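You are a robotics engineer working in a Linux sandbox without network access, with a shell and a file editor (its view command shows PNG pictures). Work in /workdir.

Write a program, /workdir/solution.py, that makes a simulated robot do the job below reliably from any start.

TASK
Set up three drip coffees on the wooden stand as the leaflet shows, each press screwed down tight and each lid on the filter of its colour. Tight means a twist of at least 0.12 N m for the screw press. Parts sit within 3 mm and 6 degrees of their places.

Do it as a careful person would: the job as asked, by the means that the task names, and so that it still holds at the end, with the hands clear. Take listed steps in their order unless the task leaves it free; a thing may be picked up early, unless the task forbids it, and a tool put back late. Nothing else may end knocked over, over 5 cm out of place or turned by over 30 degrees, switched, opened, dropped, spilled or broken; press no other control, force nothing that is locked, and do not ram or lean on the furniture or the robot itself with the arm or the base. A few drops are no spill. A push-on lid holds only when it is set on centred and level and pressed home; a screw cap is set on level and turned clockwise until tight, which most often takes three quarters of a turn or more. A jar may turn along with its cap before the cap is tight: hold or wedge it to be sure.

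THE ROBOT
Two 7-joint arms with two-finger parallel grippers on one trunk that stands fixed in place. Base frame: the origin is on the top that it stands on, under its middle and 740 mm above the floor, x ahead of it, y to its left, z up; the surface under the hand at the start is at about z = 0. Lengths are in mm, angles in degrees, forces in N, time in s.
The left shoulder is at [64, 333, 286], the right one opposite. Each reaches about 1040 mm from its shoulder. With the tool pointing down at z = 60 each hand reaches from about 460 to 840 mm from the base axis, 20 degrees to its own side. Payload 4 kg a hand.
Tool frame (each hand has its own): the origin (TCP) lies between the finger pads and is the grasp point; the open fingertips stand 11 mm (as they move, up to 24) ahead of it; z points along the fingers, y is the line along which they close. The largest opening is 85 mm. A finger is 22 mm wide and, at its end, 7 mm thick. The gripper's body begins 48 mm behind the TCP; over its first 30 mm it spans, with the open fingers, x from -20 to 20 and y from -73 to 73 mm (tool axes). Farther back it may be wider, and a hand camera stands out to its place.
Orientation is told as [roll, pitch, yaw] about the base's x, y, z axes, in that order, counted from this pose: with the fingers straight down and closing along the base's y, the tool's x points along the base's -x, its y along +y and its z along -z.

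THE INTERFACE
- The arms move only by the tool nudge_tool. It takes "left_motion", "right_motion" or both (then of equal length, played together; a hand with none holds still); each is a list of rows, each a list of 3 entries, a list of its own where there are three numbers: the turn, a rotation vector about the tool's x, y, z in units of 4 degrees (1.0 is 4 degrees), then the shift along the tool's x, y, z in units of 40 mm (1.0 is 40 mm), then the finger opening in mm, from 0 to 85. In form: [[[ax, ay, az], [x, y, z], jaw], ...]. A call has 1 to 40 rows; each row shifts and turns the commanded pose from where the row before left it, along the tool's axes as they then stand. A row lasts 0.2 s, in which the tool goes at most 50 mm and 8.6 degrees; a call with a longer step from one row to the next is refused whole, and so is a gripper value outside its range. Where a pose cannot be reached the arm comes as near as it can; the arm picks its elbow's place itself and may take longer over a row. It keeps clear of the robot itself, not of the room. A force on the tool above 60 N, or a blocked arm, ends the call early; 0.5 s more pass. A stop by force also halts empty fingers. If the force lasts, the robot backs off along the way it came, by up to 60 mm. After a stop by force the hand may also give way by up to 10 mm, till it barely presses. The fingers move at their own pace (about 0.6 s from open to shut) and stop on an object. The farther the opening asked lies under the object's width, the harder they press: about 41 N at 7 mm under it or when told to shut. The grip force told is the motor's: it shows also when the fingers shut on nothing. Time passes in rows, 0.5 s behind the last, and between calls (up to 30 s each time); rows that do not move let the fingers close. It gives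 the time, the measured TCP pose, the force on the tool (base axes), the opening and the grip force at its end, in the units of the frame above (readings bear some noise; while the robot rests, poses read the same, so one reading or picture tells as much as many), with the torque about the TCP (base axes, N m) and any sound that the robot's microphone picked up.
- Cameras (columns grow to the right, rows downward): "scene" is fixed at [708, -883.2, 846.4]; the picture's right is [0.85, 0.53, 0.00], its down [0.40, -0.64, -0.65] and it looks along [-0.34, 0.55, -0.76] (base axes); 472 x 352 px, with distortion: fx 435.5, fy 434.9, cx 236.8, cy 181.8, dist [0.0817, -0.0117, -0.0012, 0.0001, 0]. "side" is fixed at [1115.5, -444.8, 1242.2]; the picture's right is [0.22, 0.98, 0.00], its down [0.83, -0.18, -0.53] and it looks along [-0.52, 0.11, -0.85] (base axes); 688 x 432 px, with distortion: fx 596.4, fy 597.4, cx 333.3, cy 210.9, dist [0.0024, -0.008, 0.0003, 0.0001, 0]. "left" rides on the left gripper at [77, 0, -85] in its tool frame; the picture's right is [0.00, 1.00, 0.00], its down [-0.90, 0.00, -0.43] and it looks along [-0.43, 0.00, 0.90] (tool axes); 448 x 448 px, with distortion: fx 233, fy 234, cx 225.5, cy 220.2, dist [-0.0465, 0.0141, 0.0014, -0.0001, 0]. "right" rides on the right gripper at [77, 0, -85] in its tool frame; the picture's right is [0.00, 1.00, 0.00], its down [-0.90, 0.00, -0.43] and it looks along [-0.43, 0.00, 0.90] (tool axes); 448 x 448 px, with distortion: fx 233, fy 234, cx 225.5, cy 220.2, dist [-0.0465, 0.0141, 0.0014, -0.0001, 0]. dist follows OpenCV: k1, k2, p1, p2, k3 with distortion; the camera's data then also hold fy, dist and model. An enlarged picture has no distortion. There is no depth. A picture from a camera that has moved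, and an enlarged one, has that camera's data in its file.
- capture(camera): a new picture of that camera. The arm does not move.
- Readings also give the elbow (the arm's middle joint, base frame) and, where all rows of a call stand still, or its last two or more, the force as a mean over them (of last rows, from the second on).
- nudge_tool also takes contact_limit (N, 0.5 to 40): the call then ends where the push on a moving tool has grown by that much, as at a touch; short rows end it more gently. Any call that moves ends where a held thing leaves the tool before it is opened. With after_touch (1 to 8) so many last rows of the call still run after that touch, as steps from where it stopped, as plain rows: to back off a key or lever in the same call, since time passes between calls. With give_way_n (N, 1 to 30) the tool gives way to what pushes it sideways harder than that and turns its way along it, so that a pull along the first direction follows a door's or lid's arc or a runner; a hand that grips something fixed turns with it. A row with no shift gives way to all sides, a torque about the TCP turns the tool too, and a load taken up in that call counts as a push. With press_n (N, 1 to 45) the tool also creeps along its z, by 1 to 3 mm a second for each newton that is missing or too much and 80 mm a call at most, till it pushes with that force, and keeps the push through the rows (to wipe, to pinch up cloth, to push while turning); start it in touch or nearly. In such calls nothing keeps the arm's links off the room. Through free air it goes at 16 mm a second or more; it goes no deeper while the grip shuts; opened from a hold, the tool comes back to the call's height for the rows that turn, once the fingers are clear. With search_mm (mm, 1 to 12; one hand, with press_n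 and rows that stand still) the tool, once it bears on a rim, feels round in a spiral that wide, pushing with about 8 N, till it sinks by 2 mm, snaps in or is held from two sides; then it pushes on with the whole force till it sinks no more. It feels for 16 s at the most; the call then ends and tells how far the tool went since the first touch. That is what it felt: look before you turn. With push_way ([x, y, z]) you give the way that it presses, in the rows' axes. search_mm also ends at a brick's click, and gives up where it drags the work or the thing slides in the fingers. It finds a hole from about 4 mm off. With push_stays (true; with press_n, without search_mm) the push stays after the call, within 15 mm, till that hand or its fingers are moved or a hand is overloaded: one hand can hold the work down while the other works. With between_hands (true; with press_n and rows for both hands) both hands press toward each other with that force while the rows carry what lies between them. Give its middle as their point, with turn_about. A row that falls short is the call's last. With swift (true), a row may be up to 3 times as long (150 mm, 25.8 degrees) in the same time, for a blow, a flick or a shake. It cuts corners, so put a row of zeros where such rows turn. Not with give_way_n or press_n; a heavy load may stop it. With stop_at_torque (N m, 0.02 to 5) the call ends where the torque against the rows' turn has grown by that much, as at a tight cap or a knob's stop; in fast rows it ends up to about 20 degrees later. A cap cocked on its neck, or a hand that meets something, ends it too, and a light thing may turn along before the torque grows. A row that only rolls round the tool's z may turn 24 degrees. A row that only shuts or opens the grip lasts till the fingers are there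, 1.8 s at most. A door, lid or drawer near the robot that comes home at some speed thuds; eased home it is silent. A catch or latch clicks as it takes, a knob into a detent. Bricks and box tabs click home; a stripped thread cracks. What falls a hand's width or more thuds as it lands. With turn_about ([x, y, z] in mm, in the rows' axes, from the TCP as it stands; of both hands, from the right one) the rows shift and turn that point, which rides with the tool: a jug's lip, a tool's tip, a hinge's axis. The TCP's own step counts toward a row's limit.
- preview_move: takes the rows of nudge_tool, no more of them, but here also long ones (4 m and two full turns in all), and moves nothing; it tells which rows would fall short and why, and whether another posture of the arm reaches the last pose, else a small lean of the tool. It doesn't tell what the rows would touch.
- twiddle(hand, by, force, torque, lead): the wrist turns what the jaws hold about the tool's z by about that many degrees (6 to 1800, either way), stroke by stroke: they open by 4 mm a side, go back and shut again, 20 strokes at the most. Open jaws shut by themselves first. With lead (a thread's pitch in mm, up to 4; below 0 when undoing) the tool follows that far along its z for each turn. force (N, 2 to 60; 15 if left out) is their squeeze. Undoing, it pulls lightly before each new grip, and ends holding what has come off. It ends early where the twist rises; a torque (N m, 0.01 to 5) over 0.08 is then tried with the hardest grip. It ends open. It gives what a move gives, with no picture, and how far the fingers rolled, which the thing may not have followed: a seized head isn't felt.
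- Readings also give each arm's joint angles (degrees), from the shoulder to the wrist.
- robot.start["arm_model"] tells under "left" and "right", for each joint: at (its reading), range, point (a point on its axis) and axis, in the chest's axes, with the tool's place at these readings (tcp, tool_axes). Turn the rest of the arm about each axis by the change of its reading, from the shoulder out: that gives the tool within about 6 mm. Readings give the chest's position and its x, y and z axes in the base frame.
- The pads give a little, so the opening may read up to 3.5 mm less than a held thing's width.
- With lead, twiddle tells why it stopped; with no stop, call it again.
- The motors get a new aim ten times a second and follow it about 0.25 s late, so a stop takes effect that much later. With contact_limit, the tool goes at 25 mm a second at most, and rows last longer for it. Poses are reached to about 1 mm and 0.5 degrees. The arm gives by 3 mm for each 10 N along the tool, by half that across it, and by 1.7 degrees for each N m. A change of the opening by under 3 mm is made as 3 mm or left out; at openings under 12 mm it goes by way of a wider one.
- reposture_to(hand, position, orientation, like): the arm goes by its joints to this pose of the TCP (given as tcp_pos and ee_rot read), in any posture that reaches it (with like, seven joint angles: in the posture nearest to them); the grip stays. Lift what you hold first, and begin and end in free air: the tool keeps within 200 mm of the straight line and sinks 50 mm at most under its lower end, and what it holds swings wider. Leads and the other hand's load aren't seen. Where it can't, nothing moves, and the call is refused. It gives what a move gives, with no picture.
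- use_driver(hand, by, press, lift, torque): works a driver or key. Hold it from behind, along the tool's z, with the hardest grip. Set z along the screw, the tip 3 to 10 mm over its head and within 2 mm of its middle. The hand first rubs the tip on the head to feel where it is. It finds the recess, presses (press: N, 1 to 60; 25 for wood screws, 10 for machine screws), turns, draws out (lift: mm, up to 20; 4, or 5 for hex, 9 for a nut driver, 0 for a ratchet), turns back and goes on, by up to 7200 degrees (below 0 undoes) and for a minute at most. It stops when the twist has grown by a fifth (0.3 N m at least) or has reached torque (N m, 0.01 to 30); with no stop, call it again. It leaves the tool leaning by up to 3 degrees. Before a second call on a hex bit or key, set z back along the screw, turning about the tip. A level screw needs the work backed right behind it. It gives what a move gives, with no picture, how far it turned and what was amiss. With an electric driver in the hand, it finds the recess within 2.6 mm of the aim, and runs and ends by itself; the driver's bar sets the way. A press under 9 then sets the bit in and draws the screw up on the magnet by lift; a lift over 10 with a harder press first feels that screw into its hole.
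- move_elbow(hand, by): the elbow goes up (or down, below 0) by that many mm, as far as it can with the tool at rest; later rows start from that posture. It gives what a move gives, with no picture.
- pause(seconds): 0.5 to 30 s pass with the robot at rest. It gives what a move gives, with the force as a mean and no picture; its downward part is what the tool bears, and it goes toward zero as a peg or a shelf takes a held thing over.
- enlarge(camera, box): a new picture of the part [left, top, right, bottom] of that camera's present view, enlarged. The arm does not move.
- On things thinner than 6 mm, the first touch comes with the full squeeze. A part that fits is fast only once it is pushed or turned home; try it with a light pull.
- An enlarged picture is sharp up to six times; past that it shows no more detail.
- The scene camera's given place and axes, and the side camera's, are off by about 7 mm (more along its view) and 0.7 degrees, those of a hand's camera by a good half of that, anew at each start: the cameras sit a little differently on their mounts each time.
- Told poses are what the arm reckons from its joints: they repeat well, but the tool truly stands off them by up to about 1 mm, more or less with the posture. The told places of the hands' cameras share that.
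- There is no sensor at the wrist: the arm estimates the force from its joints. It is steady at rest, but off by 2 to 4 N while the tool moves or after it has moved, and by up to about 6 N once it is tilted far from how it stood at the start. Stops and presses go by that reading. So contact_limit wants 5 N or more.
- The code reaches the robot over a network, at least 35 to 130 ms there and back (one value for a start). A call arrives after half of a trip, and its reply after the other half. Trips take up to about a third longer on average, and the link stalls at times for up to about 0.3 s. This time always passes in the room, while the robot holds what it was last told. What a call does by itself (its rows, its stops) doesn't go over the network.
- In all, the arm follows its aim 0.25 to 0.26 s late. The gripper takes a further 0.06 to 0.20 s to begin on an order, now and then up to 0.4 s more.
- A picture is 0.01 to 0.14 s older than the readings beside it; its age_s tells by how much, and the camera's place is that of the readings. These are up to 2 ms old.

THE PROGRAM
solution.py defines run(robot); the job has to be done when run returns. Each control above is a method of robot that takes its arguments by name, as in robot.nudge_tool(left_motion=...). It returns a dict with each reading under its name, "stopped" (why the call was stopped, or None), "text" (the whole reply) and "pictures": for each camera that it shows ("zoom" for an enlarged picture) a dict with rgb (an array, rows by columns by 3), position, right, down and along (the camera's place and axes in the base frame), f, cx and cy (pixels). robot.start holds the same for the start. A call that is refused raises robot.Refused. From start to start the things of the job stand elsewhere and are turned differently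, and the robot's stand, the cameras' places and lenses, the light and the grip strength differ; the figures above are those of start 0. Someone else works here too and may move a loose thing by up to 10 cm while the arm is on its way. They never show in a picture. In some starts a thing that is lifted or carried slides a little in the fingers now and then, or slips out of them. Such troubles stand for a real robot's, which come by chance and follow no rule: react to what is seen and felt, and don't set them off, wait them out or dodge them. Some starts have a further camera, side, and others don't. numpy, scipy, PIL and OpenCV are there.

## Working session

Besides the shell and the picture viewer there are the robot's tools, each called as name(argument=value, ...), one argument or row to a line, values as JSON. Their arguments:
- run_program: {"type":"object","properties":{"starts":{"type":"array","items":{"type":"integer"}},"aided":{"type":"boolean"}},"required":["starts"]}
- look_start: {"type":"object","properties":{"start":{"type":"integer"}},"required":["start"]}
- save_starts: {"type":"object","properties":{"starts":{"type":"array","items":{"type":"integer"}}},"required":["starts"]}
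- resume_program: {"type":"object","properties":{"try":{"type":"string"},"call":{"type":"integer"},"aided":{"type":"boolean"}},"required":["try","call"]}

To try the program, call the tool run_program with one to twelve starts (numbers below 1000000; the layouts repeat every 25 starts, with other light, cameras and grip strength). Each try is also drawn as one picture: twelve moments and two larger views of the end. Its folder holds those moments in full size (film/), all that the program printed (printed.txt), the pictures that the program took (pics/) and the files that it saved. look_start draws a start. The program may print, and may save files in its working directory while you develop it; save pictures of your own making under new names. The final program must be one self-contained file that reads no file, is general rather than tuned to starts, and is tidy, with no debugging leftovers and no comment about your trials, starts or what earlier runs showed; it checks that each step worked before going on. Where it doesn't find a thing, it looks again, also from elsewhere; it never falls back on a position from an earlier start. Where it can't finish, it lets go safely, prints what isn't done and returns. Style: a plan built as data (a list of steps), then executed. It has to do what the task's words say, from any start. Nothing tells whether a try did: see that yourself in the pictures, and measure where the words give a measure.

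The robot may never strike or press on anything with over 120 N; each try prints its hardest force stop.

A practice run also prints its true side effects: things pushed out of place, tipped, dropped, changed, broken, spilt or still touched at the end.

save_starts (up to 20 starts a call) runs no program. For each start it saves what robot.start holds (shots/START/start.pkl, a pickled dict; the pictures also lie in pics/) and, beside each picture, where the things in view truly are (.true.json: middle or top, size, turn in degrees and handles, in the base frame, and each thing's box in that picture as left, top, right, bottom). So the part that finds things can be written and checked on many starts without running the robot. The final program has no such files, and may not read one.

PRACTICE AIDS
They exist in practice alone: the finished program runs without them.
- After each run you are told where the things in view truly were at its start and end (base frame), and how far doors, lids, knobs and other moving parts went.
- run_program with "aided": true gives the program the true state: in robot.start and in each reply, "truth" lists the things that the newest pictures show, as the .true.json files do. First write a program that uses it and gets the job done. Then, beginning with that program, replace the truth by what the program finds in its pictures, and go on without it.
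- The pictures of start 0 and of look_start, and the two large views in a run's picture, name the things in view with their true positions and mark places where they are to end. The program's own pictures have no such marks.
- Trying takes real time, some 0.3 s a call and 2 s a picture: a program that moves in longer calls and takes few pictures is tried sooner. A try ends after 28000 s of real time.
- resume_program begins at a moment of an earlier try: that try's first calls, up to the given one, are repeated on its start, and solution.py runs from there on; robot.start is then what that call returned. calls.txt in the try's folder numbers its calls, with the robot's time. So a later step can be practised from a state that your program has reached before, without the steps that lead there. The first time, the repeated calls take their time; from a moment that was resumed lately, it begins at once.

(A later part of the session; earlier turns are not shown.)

```bash
cd /workdir && cat src/p1_head.py src/p2_see.py
```

```text
"""Sets up three drip coffees on the wooden stand, in the order of the leaflet.

The hand cameras find the parts by their round edges. Every part is looked at
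before it is gripped, in the fingers, and again once it sits in its place.
Lengths are in mm, angles in degrees, poses are 4 x 4 matrices in the base frame.
"""
import itertools
from dataclasses import dataclass

import cv2
import numpy as np
from scipy.ndimage import maximum_filter
from scipy.optimize import least_squares
from scipy.spatial.transform import Rotation


class Trouble(Exception):
    """A step did not work as planned."""


class Missing(Trouble):
    """A thing, given after the words, is not where it was."""


# ------------------------------------------------------------------ poses

UP = np.array([0.0, 0.0, 1.0])
FINGERS_DOWN = np.diag([-1.0, 1.0, -1.0, 1.0])
inv = np.linalg.inv
norm = np.linalg.norm


def frame(place=(0, 0, 0), yaw=0.0, pitch=0.0, roll=0.0):
    pose = np.eye(4)
    pose[:3, :3] = Rotation.from_euler("xyz", [roll, pitch, yaw], degrees=True).as_matrix()
    pose[:3, 3] = place
    return pose


def small_move(six):
    """The pose given by a shift and a rotation vector."""
    pose = np.eye(4)
    pose[:3, :3] = Rotation.from_rotvec(six[3:], degrees=True).as_matrix()
    pose[:3, 3] = six[:3]
    return pose


def shifted(pose, by):
    pose = pose.copy()
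    pose[:3, 3] += by
    return pose


def apply(pose, points):
    return np.asarray(points, float) @ pose[:3, :3].T + pose[:3, 3]


def unit(vectors):
    return vectors / np.maximum(norm(vectors, axis=-1, keepdims=True), 1e-9)


def wrap(angle, period=360.0):
    return (angle + period / 2) % period - period / 2


def heading(vector):
    return np.degrees(np.arctan2(vector[1], vector[0]))


def yaw_of(pose):
    return heading(pose[:3, 0])


def tilt_of(pose):
    return np.degrees(np.arccos(min(1.0, pose[2, 2])))


def apart(a, b):
    """The level distance between two poses."""
    return norm(a[:2, 3] - b[:2, 3])


def turn_between(a, b):
    return Rotation.from_matrix(a[:3, :3].T @ b[:3, :3]).as_rotvec(degrees=True)


# ------------------------------------------------------------------ the parts

def ring(radius, height, centre=(0.0, 0.0), count=60):
    """Points and tangents along a level circle."""
    a = np.linspace(0, 2 * np.pi, count, endpoint=False)
    return np.c_[centre[0] + radius * np.cos(a), centre[1] + radius * np.sin(a), np.full(count, height),
                 -np.sin(a), np.cos(a), np.zeros(count)]


def outline(corners, count=20):
    """Points and tangents along the sides of a polygon, short of its corners."""
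    corners = np.array(corners, float)
    return np.vstack([np.c_[a + np.linspace(0.12, 0.88, count)[:, None] * (b - a), np.tile(unit(b - a), (count, 1))]
                      for a, b in zip(corners, np.roll(corners, -1, axis=0))])


def rectangle(x, y, z):
    return [(-x, -y, z), (x, -y, z), (x, y, z), (-x, y, z)]


@dataclass(frozen=True)
class Kind:
    """A kind of part, measured from the middle of its foot."""
    radius: float
    height: float
    rings: tuple        # (radius, height) of its sharp round edges, the plainest first
    core: tuple         # (radius, height) of the body that hides edges behind it

    @property
    def edges(self):
        return np.vstack([ring(*edge) for edge in self.rings])


KINDS = {
    "glass": Kind(33.0, 85.0, ((24.7, 23.4), (32.9, 84.6), (29.9, 84.6)), (0.0, 0.0)),
    "filter": Kind(44.5, 60.0, ((44.5, 8.2), (30.7, 60.0), (27.5, 60.0)), (31.5, 59.0)),
    "press": Kind(26.0, 46.0, ((26.0, 3.0),), (9.0, 46.0)),
    "lid": Kind(32.5, 34.0, ((32.3, 7.8), (26.9, 15.0), (7.9, 32.3)), (0.0, 0.0)),
}
PALE_KINDS, COLOURS = ("glass", "press"), ("red", "gold", "teal")
TAB_EDGES = outline(rectangle(11.0, 3.4, 45.2))
EAR_RADIUS, EAR_HEIGHT = 37.5, 47.5

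STAND_HALF, STAND_TOP = (175.0, 53.0), 22.0
HOLLOWS, HOLLOW_RADIUS, HOLLOW_FLOOR = (-115.0, 0.0, 115.0), 30.1, 11.0
STAND_EDGES = np.vstack([outline(rectangle(*STAND_HALF, STAND_TOP))]
                        + [ring(HOLLOW_RADIUS, STAND_TOP, (x, 0.0)) for x in HOLLOWS])

LEAFLET_HALF, LEAFLET_RUN, LEAFLET_TOP, LEAFLET_DEPTH = 210.0, 152.0, 265.0, 195.0


def on_leaflet(across, up):
    """Points of the leaflet's face, across in -1..1 and up in 0..1, from the middle of its lower edge."""
    across, up = np.broadcast_arrays(across, up)
    return np.stack([across * LEAFLET_HALF, up * LEAFLET_RUN, up * LEAFLET_TOP], axis=-1)


@dataclass(eq=False)
class Thing:
    kind: str
    colour: str
    pose: np.ndarray
    score: float = 0.0
    placed: bool = False

    def __str__(self):
        return f"{self.colour} {self.kind}".strip()

    @property
    def body(self):
        """The cylinder round it."""
        return self.pose, KINDS[self.kind].radius, KINDS[self.kind].height


def hull(pose, radius, height, margin=0.0):
    """Points round a cylinder."""
    return apply(pose, np.vstack([ring(radius + margin, level, count=16)[:, :3] for level in (0, height)]))


# ------------------------------------------------------------------ pictures

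def camera_pose(picture):
    pose = np.eye(4)
    pose[:3, :3] = Rotation.from_matrix(np.c_[picture["right"], picture["down"], picture["along"]]).as_matrix()
    pose[:3, 3] = picture["position"]
    return pose


def pinhole(lens, pose, points):
    """Pixels of points for a camera at this pose; far outside the picture for those it cannot show."""
    local = (points - pose[:3, 3]) @ pose[:3, :3]
    depth = np.maximum(local[..., 2], 1e-3)
    x, y = np.clip(local[..., 0] / depth, -2, 2), np.clip(local[..., 1] / depth, -2, 2)
    k1, k2, p1, p2, _ = lens.get("dist", (0, 0, 0, 0, 0))
    rr = x * x + y * y
    bulge = 1 + k1 * rr + k2 * rr * rr
    x, y = x * bulge + 2 * p1 * x * y + p2 * (rr + 2 * x * x), y * bulge + 2 * p2 * x * y + p1 * (rr + 2 * y * y)
    return np.stack([lens["cx"] + lens["f"] * x, lens["cy"] + lens.get("fy", lens["f"]) * y], axis=-1)


def sample(image, pixels):
    """Values of an image at pixels of any shape."""
    flat = pixels.reshape(-1, 2).astype(np.float32)
    padded = np.resize(flat, (len(flat) // 1024 + 1, 1024, 2))
    values = cv2.remap(image, padded, None, cv2.INTER_LINEAR, borderMode=cv2.BORDER_REPLICATE)
    return values.reshape(-1, *image.shape[2:])[:len(flat)].reshape(pixels.shape[:-1] + image.shape[2:])


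def colour_masks(rgb):
    """Which pixels look like which material; hues are taken relative to the green table."""
    shade = cv2.GaussianBlur(rgb.astype(np.float32), (0, 0), 0.6) + 2
    red, blue = np.log(shade[..., 0] / shade[..., 1]), np.log(shade[..., 2] / shade[..., 1])
    green = (red < -0.08) & (red > -0.45) & (blue < -0.03) & (blue > -0.45) & (shade[..., 1] > 60)
    table = [np.median(c[green]) for c in (red, blue, shade[..., 1])] if green.mean() > 0.05 else (-0.14, -0.19, 170)
    red, blue, light = red - table[0], blue - table[1], shade.max(axis=2) / table[2]
    masks = {"table": (abs(red) < 0.075) & (abs(blue) < 0.15) & (light > 0.35),
             "red": (red > 0.7) & (blue > -0.3) & (light > 0.15),
             "gold": (red > 0.2) & (blue < -0.5) & (light > 0.25),
             "teal": (red < -0.35) & (light > 0.15),
             "wood": (red > 0.3) & (red < 0.8) & (blue > -0.45) & (blue < 0.1) & (light > 0.2),
             "black": (abs(red - 0.16) < 0.2) & (blue > -0.12) & (light < 0.6),
             "pale": (red > 0.075) & (red < 0.3) & (blue > -0.25) & (light > 0.5)}
    masks["print"] = masks["red"] | masks["gold"] | masks["teal"] | masks["wood"]
    return {name: mask.astype(np.float32) for name, mask in masks.items()}


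class View:
    """A picture with its camera; tool and opening are those of the hand that carries it."""

    def __init__(self, picture, correction=np.eye(4), tool=None, opening=0.0):
        self.lens, self.rgb = picture, np.ascontiguousarray(picture["rgb"])
        self.told = camera_pose(picture)
        self.pose = self.told @ correction
        self.tool, self.opening = tool, opening
        lab = cv2.cvtColor(self.rgb, cv2.COLOR_RGB2LAB).astype(np.float32) * np.float32([1, 2, 2])
        self.lab = cv2.GaussianBlur(lab, (0, 0), 0.8)
        self.masks = colour_masks(self.rgb)

    def project(self, points):
        return pinhole(self.lens, self.pose, points)

    def scale(self, point):
        """Pixels to the mm at a point."""
        return self.lens["f"] / max((point - self.pose[:3, 3]) @ self.pose[:3, 2], 1.0)

    def shows(self, points):
        """Which points lie in the picture and not behind the gripper."""
        pixels = self.project(points)
        shown = np.all((pixels > 1) & (pixels < np.array(self.rgb.shape[1::-1]) - 2), axis=-1)
        if self.tool is not None:
            eye, local = apply(inv(self.tool), self.pose[:3, 3]), apply(inv(self.tool), points)
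            for face in (12.0, -12.0):
                share = np.minimum((eye[0] - face) / np.maximum(eye[0] - local[..., 0], 1e-3), 1.0)
                x, y, z = np.moveaxis(eye + (local - eye) * share[..., None], -1, 0)
                out, back = abs(y) - self.opening / 2, tip_ahead(self.opening) + 1.5 - z
                finger = (back > 0) & (out > -1.5) & (out < 16 + 1.2 * np.maximum(back - 25, 0))
                shown &= ~((x < 13) & (finger | (z < -38)))
        return shown

    def look_up(self, mask, points):
        return sample(self.masks[mask], self.project(points))

    def edge_field(self, blur):
        """The direction of the edges as doubled angles, of length near 1 where there is one."""
        image = cv2.GaussianBlur(self.lab, (0, 0), blur)
        return doubled_angles(image, 1.5 / (1 + blur))


def doubled_angles(image, floor):
    gx, gy = cv2.Sobel(image, -1, 1, 0) / 8, cv2.Sobel(image, -1, 0, 1) / 8
    power = (gx * gx + gy * gy).sum(axis=2)
    field = np.dstack([(gx * gx - gy * gy).sum(axis=2), (2 * gx * gy).sum(axis=2)])
    return field / (power + floor * np.sqrt(power) + floor ** 2)[..., None]


def behind(view, points, pose, radius, height):
    """Which points an upright cylinder at this pose hides."""
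    eye, local = apply(inv(pose), view.pose[:3, 3]), apply(inv(pose), points)
    levels = np.linspace(np.clip(local[:, 2] + 2, 0, None), height, 12)
    share = ((levels - local[:, 2]) / (eye[2] - local[:, 2]))[..., None]
    return (local[:, 2] < height) & (norm((local + share * (eye - local))[..., :2], axis=-1) < radius).any(axis=0)


# ------------------------------------------------------------------ fitting edges

def edge_pixels(view, edges, poses):
    """Pixels and normals of a model's edges at one or many poses."""
    turn, place = np.swapaxes(poses[..., :3, :3], -1, -2), poses[..., None, :3, 3]
    pixels = view.project(edges[:, :3] @ turn + place)
    tangents = unit(view.project((edges[:, :3] + 0.3 * edges[:, 3:]) @ turn + place) - pixels)
    return pixels, tangents[..., ::-1] * [1, -1]


def best_match(view, edges, poses, blur):
    """Of many poses, the one whose edges run along those of the picture."""
    field, scores = view.edge_field(max(0.7, blur * view.scale(poses[0][:3, 3]))), []
    for some in np.array_split(poses, len(poses) // 2000 + 1):
        pixels, normals = edge_pixels(view, edges, some)
        found, nx, ny = sample(field, pixels), normals[..., 0], normals[..., 1]
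        scores.append((found[..., 0] * (nx * nx - ny * ny) + found[..., 1] * 2 * nx * ny).mean(axis=1))
    return poses[np.concatenate(scores).argmax()]


def find_edges(view, edges, pose, window):
    """The model's points that have an edge of the picture near, with its pixels and normals."""
    pixels, normals = edge_pixels(view, edges, pose)
    reach = max(2.0, window * view.scale(pose[:3, 3]))
    steps = np.arange(-np.ceil(2 * reach) - 1, np.ceil(2 * reach) + 2) / 2
    profile = sample(view.lab, pixels[:, None] + normals[:, None] * steps[:, None])
    slope = norm(profile[:, 2:] - profile[:, :-2], axis=2)
    peak, each = slope.argmax(axis=1), np.arange(len(edges))
    good = (peak > 0) & (peak < slope.shape[1] - 1) & (slope[each, peak] > 1.5)
    peak = np.clip(peak, 1, slope.shape[1] - 2)
    before, top, after = (slope[each, peak + k] for k in (-1, 0, 1))
    offset = steps[peak + 1] + 0.25 * (before - after) / np.minimum(before - 2 * top + after, -1e-6)
    return edges[good, :3], (pixels + normals * offset[:, None])[good], normals[good]


def misfit(view, camera, pose, found):
    """How far found edges lie off the model, in mm."""
    points, pixels, normals = found
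    return ((pinhole(view.lens, camera, apply(pose, points)) - pixels) * normals).sum(axis=1) / view.scale(pose[:3, 3])


def fit_edges(view, edges, pose, slack, windows=(1.5, 0.9, 0.6)):
    """Fits a pose that may be off by about slack (shift, turn). Also gives the share of edges that agree."""
    move, grain = np.zeros(6), max(0.2, 0.5 / view.scale(pose[:3, 3]))
    for window in windows:
        found = find_edges(view, edges, pose @ small_move(move), window)
        move = least_squares(
            lambda six: np.r_[misfit(view, view.pose, pose @ small_move(six), found), 0.3 * six / slack],
            move, loss="soft_l1" if window > 1 else "cauchy", f_scale=grain, x_scale=slack, max_nfev=15).x
    pose = pose @ small_move(move)
    return pose, np.sum(abs(misfit(view, view.pose, pose, found)) < 1.5 * grain) / max(len(edges), 1)


def grid_of_poses(pose, x=(0,), y=(0,), z=(0,), yaw=(0,), pitch=(0,)):
    """The pose, shifted and turned along its own axes in all these ways."""
    values = np.array(list(itertools.product(x, y, z, yaw, pitch)), float)
    moves = np.tile(np.eye(4), (len(values), 1, 1))
    moves[:, :3, :3] = Rotation.from_euler("ZY", values[:, 3:], degrees=True).as_matrix()
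    moves[:, :3, 3] = values[:, :3]
    return pose @ moves


def span(reach, step):
    return np.arange(-round(reach / step), round(reach / step) + 1) * step


def visible_edges(view, edges, pose, hiders=()):
    """The edges that neither the gripper nor one of the cylinders (pose, radius, height) hides."""
    points = apply(pose, edges[:, :3])
    shown = view.shows(points)
    for hider in hiders:
        shown &= ~behind(view, points, *hider)
    return edges[shown]


# ------------------------------------------------------------------ finding things

WORK_AREA = (np.arange(-100.0, 950.0, 2.0), np.arange(-780.0, 420.0, 2.0))


def level_grid(xs, ys, height):
    x, y = np.meshgrid(xs, ys)
    return np.dstack([x, y, np.full(x.shape, height)])


def spot_things(view):
    """All upright parts on the table that a whole picture shows."""
    dx, dy = np.meshgrid(span(60, 2), span(60, 2))
    radii, doubled = np.hypot(dx, dy), 2 * np.arctan2(dy, dx)

    def mean_over(values, shown, kernel):
        cover = cv2.filter2D(shown, -1, abs(kernel) / abs(kernel).sum())
        return cv2.filter2D(values * shown, -1, kernel / abs(kernel).sum()) / np.maximum(cover, 0.7)

    def layer(radius, height):
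        points = level_grid(*WORK_AREA, height)
        pixels, shown = view.project(points), view.shows(points).astype(np.float32)
        field = doubled_angles(cv2.GaussianBlur(sample(view.lab, pixels), (0, 0), 0.7), 3.0)
        band = np.exp(-(radii - radius) ** 2 / 2)
        roundness = (mean_over(field[..., 0], shown, band * np.cos(doubled))
                     + mean_over(field[..., 1], shown, band * np.sin(doubled))) * 2 / np.pi
        return pixels, shown, np.maximum(roundness, 0)

    def filled(mask, pixels, shown, inner, outer):
        return mean_over(sample(view.masks[mask], pixels), shown, 1.0 * ((radii > inner) & (radii < outer)))

    names, maps = [], []
    for kind, shape in KINDS.items():
        radius = shape.rings[0][0]
        pixels, shown, roundness = layer(*shape.rings[0])
        if kind == "filter":
            roundness = np.sqrt(roundness * layer(29.0, shape.height)[2])
        for colour in ("",) if kind in PALE_KINDS else COLOURS:
            inside = filled(colour or "pale", pixels, shown, radius - 12, radius - 2)
            around = filled(colour or "pale", pixels, shown, radius + 3, radius + 12)
            names.append((kind, colour))
            maps.append(roundness * np.maximum(inside - 0.6 * around, 0))
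    best, which = np.max(maps, axis=0), np.argmax(maps, axis=0)
    return [Thing(*names[which[row, column]], frame((WORK_AREA[0][column], WORK_AREA[1][row], 0)), best[row, column])
            for row, column in np.argwhere((best > 0.15) & (best == maximum_filter(best, 41)))]


def find_layout(views, probes):
    """The pose on the table at which probes (mask, weight, level points) agree best with the views, and how well."""
    xs, ys = (axis[::2] for axis in WORK_AREA)
    layers = []
    for mask, weight, points in probes:
        grid = level_grid(xs, ys, points[0][2])
        shown = [view.shows(grid) for view in views]
        votes = sum(seen * (2 * view.look_up(mask, grid) - 1) for view, seen in zip(views, shown))
        layers.append((weight * votes / (sum(shown) + 0.3)).astype(np.float32))
    best = (-np.inf, None)
    for yaw in range(0, 360, 3):
        score = 0
        for layer, (_, _, points) in zip(layers, probes):
            kernel = np.zeros((141, 141), np.float32)
            cells = np.round(apply(frame(yaw=yaw), points)[:, :2] / 4).astype(int) + 70
            np.add.at(kernel, (cells[:, 1], cells[:, 0]), 1 / len(points))
            score = score + cv2.filter2D(layer, -1, kernel, borderType=cv2.BORDER_CONSTANT)
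        row, column = np.unravel_index(score.argmax(), score.shape)
        if score[row, column] > best[0]:
            best = (score[row, column], frame((xs[column], ys[row], 0), yaw))
    return best[1], best[0] / sum(abs(weight) for _, weight, _ in probes)


def find_stand(views):
    x, y = STAND_HALF
    pose, agreement = find_layout(views, [("wood", 1, outline(rectangle(x - 8, y - 8, STAND_TOP))[:, :3]),
                                          ("wood", -1, outline(rectangle(x + 18, y + 18, STAND_TOP / 2))[:, :3])])
    return pose if agreement > 0.62 else None


def find_leaflet(views):
    def row(left, right, up):
        return on_leaflet(np.linspace(left, right, 30), up)

    pose, agreement = find_layout(views, [
        ("print", 1, row(0.3, 0.91, 0.17)), ("print", 1, row(0.3, 0.91, 0.245)), ("print", 1, row(-0.33, 0.15, 0.14)),
        ("pale", 1, row(-0.95, 0.95, 0.04)), ("pale", 1, row(0.3, 0.95, 0.33)), ("pale", 1, row(-0.95, -0.4, 0.5)),
        ("table", 1, row(-1, 1, 0) - [0, 14, 0])])
    return pose if agreement > 0.55 else None


def read_colour_order(views, leaflet):
    """The colours from left to right in the leaflet's picture from above."""
    votes = np.zeros((3, 3))
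    for place, across in enumerate((0.39, 0.605, 0.825)):
        points = apply(leaflet, on_leaflet(across + span(0.06, 0.01), 0.207 + span(0.04, 0.01)[:, None]))
        for view in views:
            votes[place] += [np.mean(view.shows(points) * view.look_up(colour, points)) for colour in COLOURS]
    order = [COLOURS[k] for k in votes.argmax(axis=1)]
    return order if len(set(order)) == 3 and votes.max(axis=1).min() > 0.3 else None


# ------------------------------------------------------------------ measuring things

STANDING = np.array([20.0, 20.0, 4.0, 1.5, 1.5, 0.01])
RESTING = np.array([20.0, 20.0, 0.5, 0.3, 0.3, 0.01])
TILTED = np.array([20.0, 20.0, 4.0, 8.0, 8.0, 0.01])
HELD = np.array([20.0, 3.0, 20.0, 1.5, 10.0, 0.01])


def locate(view, kind, poses, slack, hiders=()):
    """Searches the poses for a part and fits it. Gives its pose and the share of its edges that agree."""
    shape, middle = KINDS[kind], poses[len(poses) // 2]
    edges = visible_edges(view, shape.edges, middle, [*hiders, (middle, *shape.core)])
    if len(edges) < 0.25 * len(shape.edges):
        return middle, 0.0
    pose = best_match(view, edges[::len(shape.rings) // 2 + 1], poses, 0.5)
    return fit_edges(view, visible_edges(view, shape.edges, pose, [*hiders, (pose, *shape.core)]), pose, slack)


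def has_holes(view, pose, height):
    """Whether a disc is perforated, as a press is and milk is not."""
    grid = level_grid(span(25, 0.2), span(25, 0.2), height)
    light = sample(view.lab, view.project(apply(pose, grid)))[..., 0]
    dark = cv2.morphologyEx(light, cv2.MORPH_BLACKHAT, cv2.getStructuringElement(cv2.MORPH_ELLIPSE, (15, 15))) > 22
    sizes = cv2.connectedComponentsWithStats((dark & (norm(grid[..., :2], axis=2) < 24.5)).astype(np.uint8))[2][1:]
    return np.sum((sizes[:, 4] > 8) & (sizes[:, 2:4].max(axis=1) < 16)) >= 10


def ear_turn(view, pose):
    """By how much a filter's black ears are turned from the pose's x axis."""
    angles, dark, shown = np.arange(360), 0.0, 0.0
    for radius in EAR_RADIUS + span(3, 1.5):
        points = apply(pose, ring(radius, EAR_HEIGHT, count=360)[:, :3])
        seen = view.shows(points) & ~behind(view, points, pose, *KINDS["filter"].core)
        dark, shown = dark + seen * view.look_up("black", points), shown + seen
    profile = dark.reshape(2, 180).sum(axis=0) / np.maximum(shown.reshape(2, 180).sum(axis=0), 1)
    off = wrap(angles[:180, None] - angles[:180], 180)
    peak = (((abs(off) < 9) - 0.5 * ((abs(off) > 14) & (abs(off) < 24))) @ profile).argmax()
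    weights = profile * (abs(off[:, peak]) < 18)
    if weights.sum() < 7:
        raise Trouble("the filter's ears do not show")
    return wrap(peak + weights @ off[:, peak] / weights.sum(), 180)


def find_tab(view, pose):
    """The pose of a press inside its filter, from the top of its tab."""
    pose = best_match(view, TAB_EDGES, grid_of_poses(pose, span(1, 1), span(1, 1), span(8, 1), span(90, 3)), 0.4)
    return best_match(view, TAB_EDGES, grid_of_poses(pose, span(0.5, 0.5), span(0.5, 0.5), span(1, 0.5), span(3, 1)), 0.2)


def with_turn(view, kind, pose):
    """The pose turned so that its x axis runs along a filter's ears or a press's tab."""
    if kind == "filter":
        return pose @ frame(yaw=ear_turn(view, pose))
    if kind == "press":
        return best_match(view, TAB_EDGES, grid_of_poses(pose, span(1, 0.5), span(1, 0.5), yaw=span(90, 2)), 0.3)
    return pose


def identify(view, spot):
    """The part that an enlarged picture shows at a spotted place, or None."""
    kind, pose = spot.kind, spot.pose
    for _ in range(2):
        pose, agreement = locate(view, kind, grid_of_poses(pose, span(7, 1), span(7, 1), span(8, 4)), STANDING)
        height = KINDS[kind].rings[0][1]
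        if kind not in PALE_KINDS or has_holes(view, pose, height) == (kind == "press"):
            break
        kind = PALE_KINDS[kind == "glass"]
        eye, middle = view.pose[:3, 3], apply(pose, [0, 0, height])
        place = eye + (middle - eye) * (eye[2] - KINDS[kind].rings[0][1]) / (eye[2] - middle[2])
        pose, agreement = frame(place * [1, 1, 0]), 0.0
    if agreement < 0.55:
        return None
    return Thing(kind, spot.colour, frame(pose[:3, 3] * [1, 1, 0], yaw_of(with_turn(view, kind, pose))), agreement)


def solve_mounting(sightings, place):
    """The camera's error on its mount, from (view, edges found) of one upright part; also the misfit left."""
    def misfits(values):
        correction, pose = small_move(values[:6]), frame((*values[6:], 0))
        return np.concatenate([misfit(view, view.told @ correction, pose, found) for view, found in sightings]
                              + [values[:6] / [8, 8, 8, 0.8, 0.8, 0.8]])

    fit = least_squares(misfits, np.r_[np.zeros(6), place], loss="soft_l1", f_scale=0.2)
    return small_move(fit.x[:6]), np.percentile(abs(fit.fun), 75)
```

```bash
cd /workdir && cat src/p3_arm.py src/dev_rec.py; cat mk.sh data.py last.sh
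```

```text
# ------------------------------------------------------------------ the arms

UPPER_ARM, FOREARM, WRIST = 421.0, 314.4, 309.5
SPAN = (265.0, 718.0)       # shoulder to wrist, short of the elbow's limits
BEND = (14.0, 112.0)        # between forearm and tool
TWIST = 152.0               # of the last joint, either way
OPEN = 85.0
GIVE = 0.42                 # mm that a push of 1 N puts between the aim and the tool
STILL = [[0, 0, 0], [0, 0, 0]]


def tip_ahead(opening):
    """How far the fingertips stand ahead of the TCP."""
    return np.interp(opening, [0, 20, 40, 60, 75, 85], [24.5, 24.0, 22.5, 19.0, 15.0, 11.0])


def chain(a, b, radius):
    """Balls (x, y, z, radius) along a line."""
    count = int(norm(np.subtract(b, a)) / radius) + 2
    return np.c_[np.linspace(a, b, count), np.full(count, radius)]


def moved_balls(pose, balls):
    return np.c_[apply(pose, balls[:, :3]), balls[:, 3]]


def hand_balls(opening):
    """Balls that fill the fingers, the gripper, its cameras and the wrist (tool frame)."""
    half, tip = opening / 2, tip_ahead(opening)
    finger = [(-7, half + 4, tip - 4, 4), (7, half + 4, tip - 4, 4), (0, half + 7, tip - 14, 8),
              (0, half + 7, tip - 26, 10), (0, half + 12, tip - 42, 14), (0, half / 2 + 32, -40, 16),
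              (0, half / 5 + 48, -72, 18), (0, 20, -62, 20), (58, 28, -155, 24)]
    body = [(0, 0, -100, 42), (-46, 0, -108, 24), (80, 0, -100, 22)]
    return np.vstack([finger, np.multiply(finger, [1, -1, 1, 1]), body,
                      chain([0, 0, -145], [0, 0, -WRIST], 48)])


REST_BEARINGS = {"right": (-70, -35), "left": (70, 35, 0, -20)}
MAST = np.vstack([[(0, 0, 25, 56), (-5, 0, 100, 50), (-110, 0, 900, 100)],
                  chain([0, 0, 130], [-150, 0, 800], 28)])


def tool_pose(place, yaw, pitch=0.0):
    """The fingers point down; with a positive pitch their tips lean to the camera's side."""
    return frame(place, yaw, pitch) @ FINGERS_DOWN


def line(start, goal):
    """Poses along a straight way."""
    shift, swing = goal[:3, 3] - start[:3, 3], turn_between(start, goal)
    count = int(max(norm(shift) / 30, norm(swing) / 7)) + 1
    return [shifted(start @ small_move(np.r_[0, 0, 0, swing * share]), shift * share)
            for share in np.arange(1, count + 1) / count]


class Arm:
    """One arm: its readings, its camera, what it can reach, and its moves."""

    def __init__(self, robot, name, readings):
        self.robot, self.name, self.readings = robot, name, readings
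        model = robot.start["arm_model"][name]
        self.shoulder = np.array([*model["point"][0][:2], readings["chest position"][2]])
        self.twist_sign = -np.sign(np.dot(model["axis"][6], np.array(model["tool_axes"])[:, 2]))
        self.lens = robot.start["pictures"][name]
        self.mount, self.correction = inv(self.pose) @ camera_pose(self.lens), np.eye(4)
        self.aim, self.jaw, self.load = self.pose, OPEN, None
        self.rest = self.resting(REST_BEARINGS[name][-1])

    def reading(self, what):
        return np.array(self.readings[f"{self.name}_{what}"], float)

    @property
    def pose(self):
        return frame(self.reading("tcp_pos"), *self.reading("ee_rot")[::-1]) @ FINGERS_DOWN

    # what it sees

    def view(self, picture):
        return View(picture, self.correction, camera_pose(picture) @ inv(self.mount), float(self.reading("width")))

    def look(self):
        return self.view(self.call("capture", camera=self.name)["pictures"][self.name])

    def zoom(self, points):
        """An enlarged picture of these points."""
        pixels = pinhole(self.lens, self.pose @ self.mount @ self.correction, points)
        size = np.array(self.lens["rgb"].shape[1::-1])
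        half = int(np.clip(np.ptp(pixels, axis=0).max(), size.min() / 6, size.min()) / 2)
        middle = np.clip((pixels.min(axis=0) + pixels.max(axis=0)) / 2, half, size - half).astype(int)
        box = np.r_[middle - half, middle + half].tolist()
        return self.view(self.call("enlarge", camera=self.name, box=box)["pictures"]["zoom"])

    # what it can reach

    def polar(self, pose):
        """Bearing and radius of the wrist, height of the TCP, twist, pitch and roll of a pose."""
        wrist = pose[:3, 3] - WRIST * pose[:3, 2] - self.shoulder
        roll, pitch, yaw = Rotation.from_matrix((pose @ FINGERS_DOWN)[:3, :3]).as_euler("xyz", degrees=True)
        bearing = heading(wrist)
        return np.array([bearing, norm(wrist[:2]), pose[2, 3], wrap(yaw - bearing - 180), pitch, roll])

    def from_polar(self, bearing, radius, height, twist=0.0, pitch=0.0, roll=0.0):
        """The pose with these values, drawn in or pushed out as far as the arm needs."""
        pose = frame((0, 0, height), bearing + twist + 180, pitch, roll) @ FINGERS_DOWN
        rise = height - WRIST * pose[2, 2] - self.shoulder[2]
        radius = np.clip(radius, *np.sqrt(np.maximum(np.square(SPAN) - rise ** 2, 1.0)) + [0.01, -0.01])
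        way = np.array([np.cos(np.radians(bearing)), np.sin(np.radians(bearing))])
        pose[:2, 3] = self.shoulder[:2] + radius * way + WRIST * pose[:2, 2]
        return pose

    def raised(self, pose, by):
        return self.from_polar(*self.polar(pose) + [0, 0, by, 0, 0, 0])

    def resting(self, bearing):
        return self.from_polar(bearing, 290, 370)

    def over(self, place, twist=0.0):
        """The upright pose at a place; with no twist the camera is on the far side."""
        return tool_pose(place, heading(place - self.shoulder) + 180 + twist)

    def posture(self, pose):
        """Elbow, wrist and strain with the elbow up; a strain over 1 is out of reach."""
        wrist = pose[:3, 3] - WRIST * pose[:3, 2]
        reach, way = norm(wrist - self.shoulder), unit(wrist - self.shoulder)
        along = np.clip((UPPER_ARM ** 2 - FOREARM ** 2 + reach ** 2) / (2 * reach), -UPPER_ARM, UPPER_ARM)
        elbow = self.shoulder + along * way + np.sqrt(UPPER_ARM ** 2 - along ** 2) * unit(UP - way * way[2])
        forearm = pose[:3, :3].T @ unit(wrist - elbow)
        bend = np.degrees(np.arccos(np.clip(forearm[2], -1, 1)))
        strain = max(abs(2 * reach - sum(SPAN)) / np.ptp(SPAN), abs(2 * bend - sum(BEND)) / np.ptp(BEND),
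                     abs(heading(forearm)) / TWIST, abs(heading(way)) / 150)
        return elbow, wrist, strain

    def column(self):
        return chain(self.shoulder * [1, 1, 0], self.shoulder, 50)

    def links(self, pose):
        elbow, wrist, _ = self.posture(pose)
        return np.vstack([chain(self.shoulder + 60 * UP, elbow, 52), chain(elbow, wrist, 50)])

    def balls(self, pose):
        return np.vstack([self.column(), self.links(pose), moved_balls(pose, hand_balls(OPEN))])

    def sweep(self, goal, height, pull=0.0):
        """Poses that rise to a height, swing round the shoulder and sink to the goal."""
        first, last = self.polar(self.pose), self.polar(goal)
        felt = self.twist_sign * self.reading("joint angles")[6]
        first[3] = felt + wrap(first[3] - felt)
        corners = [first, first.copy(), (first + last) / 2, last.copy(), last]
        for corner in corners[1:4]:
            corner[2] = max(height, first[2], last[2])
        corners[2][1] -= pull
        path = []
        for a, b in zip(corners, corners[1:]):
            arc = np.radians(b[0] - a[0]) * max(a[1], b[1])
            count = int(max(norm([arc, *(b - a)[1:3]]) / 30, norm((b - a)[3:]) / 7)) + 1
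            if norm(b - a) > 1:
                path += [self.from_polar(*values) for values in np.linspace(a, b, count + 1)[1:]]
        return path[:-1] + [goal]

    def can_follow(self, path):
        rows = self.rows(path[:-1:len(path) // 39 + 1] + path[-1:], step=1e4, turn=1e4)
        return "fall short" not in self.robot.preview_move(**{f"{self.name}_motion": rows})["text"]

    # its moves

    def rows(self, path, step=45.0, turn=8.0):
        rows, here = [], self.aim
        for goal in path:
            shift, swing = goal[:3, 3] - here[:3, 3], turn_between(here, goal)
            count = int(max(norm(shift) / step, norm(swing) / turn)) + 1
            axes, each = here[:3, :3], Rotation.from_rotvec(swing / count, degrees=True).as_matrix()
            for _ in range(count):
                rows.append([list(swing / count / 4), list(axes.T @ shift / count / 40), self.jaw])
                axes = axes @ each
            here = goal
        return rows

    def call(self, control, **arguments):
        reply = getattr(self.robot, control)(**arguments)
        self.readings.update(reply)
        return reply

    def play(self, rows, goal, **options):
        """Runs rows that lead to a goal; returns why they stopped early, or None."""
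        for at in range(0, len(rows), 40):
            stopped = self.call("nudge_tool", **{f"{self.name}_motion": rows[at:at + 40]}, **options)["stopped"]
            if stopped:
                break
        # Rows count from the arm's own aim, which the readings follow only to within a step of its motors.
        miss = np.r_[apply(inv(goal), self.pose[:3, 3]), turn_between(goal, self.pose)]
        arrived = not stopped and abs(miss).max() < 1.2
        self.aim = goal @ small_move(0.3 * miss) if arrived else self.pose
        return stopped

    def move(self, *path):
        """Moves through free air."""
        stopped = self.play(self.rows(path) + [STILL + [self.jaw]], path[-1])
        if stopped:
            raise Trouble(f"the {self.name} arm was stopped: {stopped}")

    def settle(self, goal):
        """Moves to a near pose, as exactly as the motors can."""
        for _ in range(3):
            self.move(goal)
            if norm(self.pose[:3, 3] - goal[:3, 3]) < 0.7 and norm(turn_between(self.pose, goal)) < 0.5:
                return
        if norm(self.pose[:3, 3] - goal[:3, 3]) > 2.0:
            raise Trouble(f"the {self.name} arm does not reach its aim")

    def feel(self, goal, step):
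        """Moves gently till the goal or a touch; says whether it touched."""
        return bool(self.play(self.rows([goal], step), goal, contact_limit=7))

    def set_jaw(self, opening):
        self.jaw = float(opening)
        self.play([STILL + [self.jaw]], self.aim)
        return float(self.reading("width"))

    def lift_elbow(self):
        """Brings back an elbow that has wandered to the side."""
        if norm(self.reading("elbow") - self.posture(self.pose)[0]) > 120:
            self.call("move_elbow", hand=self.name, by=300)



# ---- dev recorder
import pickle as _pk, builtins as _bi, time as _tm
class _Rec:
    def __init__(s,robot):
        s._r=robot;s.start=robot.start;s.Refused=robot.Refused;s.log=[('start',{},robot.start)];s.f=open('lines.txt','w');s.n=0;s.truth=None
    def note(s,*a): _bi.print(*a,file=s.f,flush=True)
    def __getattr__(s,name):
        def f(**kw):
            r=getattr(s._r,name)(**kw);s.n+=1
            s.log.append((name,kw,{k:v for k,v in r.items() if k!='truth' or name in('capture','enlarge')}))
            if name in('capture','enlarge'): s.truth=r.get('truth')
            h='left' if 'left_motion' in kw or kw.get('hand')=='left' else 'right'
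            opt={k:v for k,v in kw.items() if 'motion' not in k}
            if h+'_tcp_pos' in r and name not in('capture','enlarge','preview_move'):
                ex={k:v for k,v in r.items() if not k.startswith(('left','right','chest','stopped ')) and k not in('t','text','pictures','truth','arm_model') and v is not None}
                s.note(s.n,name[:5],h[0],len(kw.get(h+'_motion',[])),opt or '','t',r['t'],r[h+'_tcp_pos'],r[h+'_ee_rot'],'F',r[h+'_ft_force'],'Tz',r[h+'_wrist_torque'][2],'w',r[h+'_width'],r[h+'_finger_force'],'q',[round(v) for v in r[h+'_joint angles']][2::2],str(ex)[:170] if ex else '')
            elif name!='preview_move' or 'fall short' in r['text']: s.note(s.n,name,opt,r['text'][:200].replace('\n',' ') if name=='preview_move' else '')
            return r
        return f
    def save(s):
        for _,_,r in s.log:
            r['pictures']={k:dict(p,rgb=cv2.imencode('.png',p['rgb'])[1].tobytes()) for k,p in r.get('pictures',{}).items()}
        _pk.dump(s.log,open('log.pkl','wb'))
_run=run
def _pose(p): return f"[{p[0,3]:.1f},{p[1,3]:.1f},{p[2,3]:.1f}] yaw {yaw_of(p):.0f} tilt {tilt_of(p):.1f}"
def _instrument(rec):
    G=globals()
    def tru(p,kind):
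        T=[t for t in rec.truth or [] if t['name'].endswith(kind) and norm(np.array(t['centre'][:2])-p[:2,3])<30]
        return ''.join(f" TRUE {t['centre'][:2]} z{t['foot_top_z'][0]} yaw {t['yaw']} tilt {t['tilt']}" for t in T)
    def wrapf(owner,name,show,before=None):
        f=owner[name] if isinstance(owner,dict) else getattr(owner,name)
        def g(*a,**k):
            if before: rec.note('##',name,before(a))
            r=f(*a,**k)
            if show: rec.note('  #',name,show(a,r))
            return r
        owner.__setitem__(name,g) if isinstance(owner,dict) else setattr(owner,name,g)
    wrapf(G,'locate',lambda a,r:f"{a[1]} {_pose(r[0])} agree {r[1]:.2f}"+tru(r[0],a[1]))
    wrapf(G,'find_tab',lambda a,r:_pose(r)+tru(r,'press'))
    wrapf(G,'identify',lambda a,r:f"spot {a[1]} {a[1].score:.2f} {a[1].pose[:2,3]} -> {r}")
    wrapf(G,'with_turn',lambda a,r:f"{yaw_of(r):.1f}"+tru(r,a[1]))
    wrapf(G,'solve_mounting',lambda a,r:f"{r[0][:3,3].round(2)} {turn_between(np.eye(4),r[0]).round(2)} misfit {r[1]:.3f}")
    wrapf(Job,'choose',lambda a,r:f"{r[0].name} {r[1].thing} {_pose(r[1].thing.pose)} w {r[1].grip.width} polar {r[0].polar(r[1].grasp).round()}")
    wrapf(Job,'measure_seat',lambda a,r:_pose(r))
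    wrapf(Job,'measure_load',lambda a,r:_pose(inv(a[1].load.hold)@np.eye(4))+' hold '+str(a[1].load.hold[:3,3].round(1)))
    wrapf(Job,'shows_label',lambda a,r:f"{_pose(a[2])} {r}")
    wrapf(Driver,'tighten',None,lambda a:np.round(a[0].idle,2))
    wrapf(Driver,'align',None,lambda a:a[1])
    at=G['attempt']
    def attempt(robot,action,*a):
        rec.note('###',action.__name__,a[1:] if a and isinstance(a[0],Job) else '','cpu',round(_tm.process_time()))
        r=at(robot,action,*a)
        if r: rec.note('### TROUBLE',r.args[0])
        return r
    G['attempt']=attempt
def run(robot):
    rec=_Rec(robot);_instrument(rec)
    try: _run(rec)
    finally: rec.save()
#!/bin/sh
cd /workdir
cat src/p1_head.py src/p2_see.py src/p3_arm.py src/p4_job.py > final.py
if [ "$1" = final ]; then cp final.py solution.py; else cat final.py src/dev_rec.py > solution.py; fi
python3 -c "import ast;ast.parse(open('solution.py').read())"; python3 -m pyflakes final.py 2>/dev/null
import pickle,glob,json,cv2,numpy as np,os
def truth(s):
    T={}
    for f in glob.glob(f'/workdir/shots/{s}/pics/*.true.json'):
        for t in json.load(open(f))['things']: T[(t['name'],tuple(t['centre']))]=t
    return list(T.values())
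def loadlog(d):
    L=pickle.load(open(d+'/log.pkl','rb'))
    for _,_,r in L:
        for p in r.get('pictures',{}).values():
            if isinstance(p['rgb'],bytes):p['rgb']=cv2.imdecode(np.frombuffer(p['rgb'],np.uint8),-1)
    return L
def starts():
    for s in sorted(int(x) for x in os.listdir('/workdir/shots')):
        yield s,pickle.load(open(f'/workdir/shots/{s}/start.pkl','rb'))
#!/bin/sh
cat $(ls -d runs/* | tail -1)/lines.txt | grep -v capture | sed "s/'stopped in row.*//" | cut -c1-${1:-300}
```

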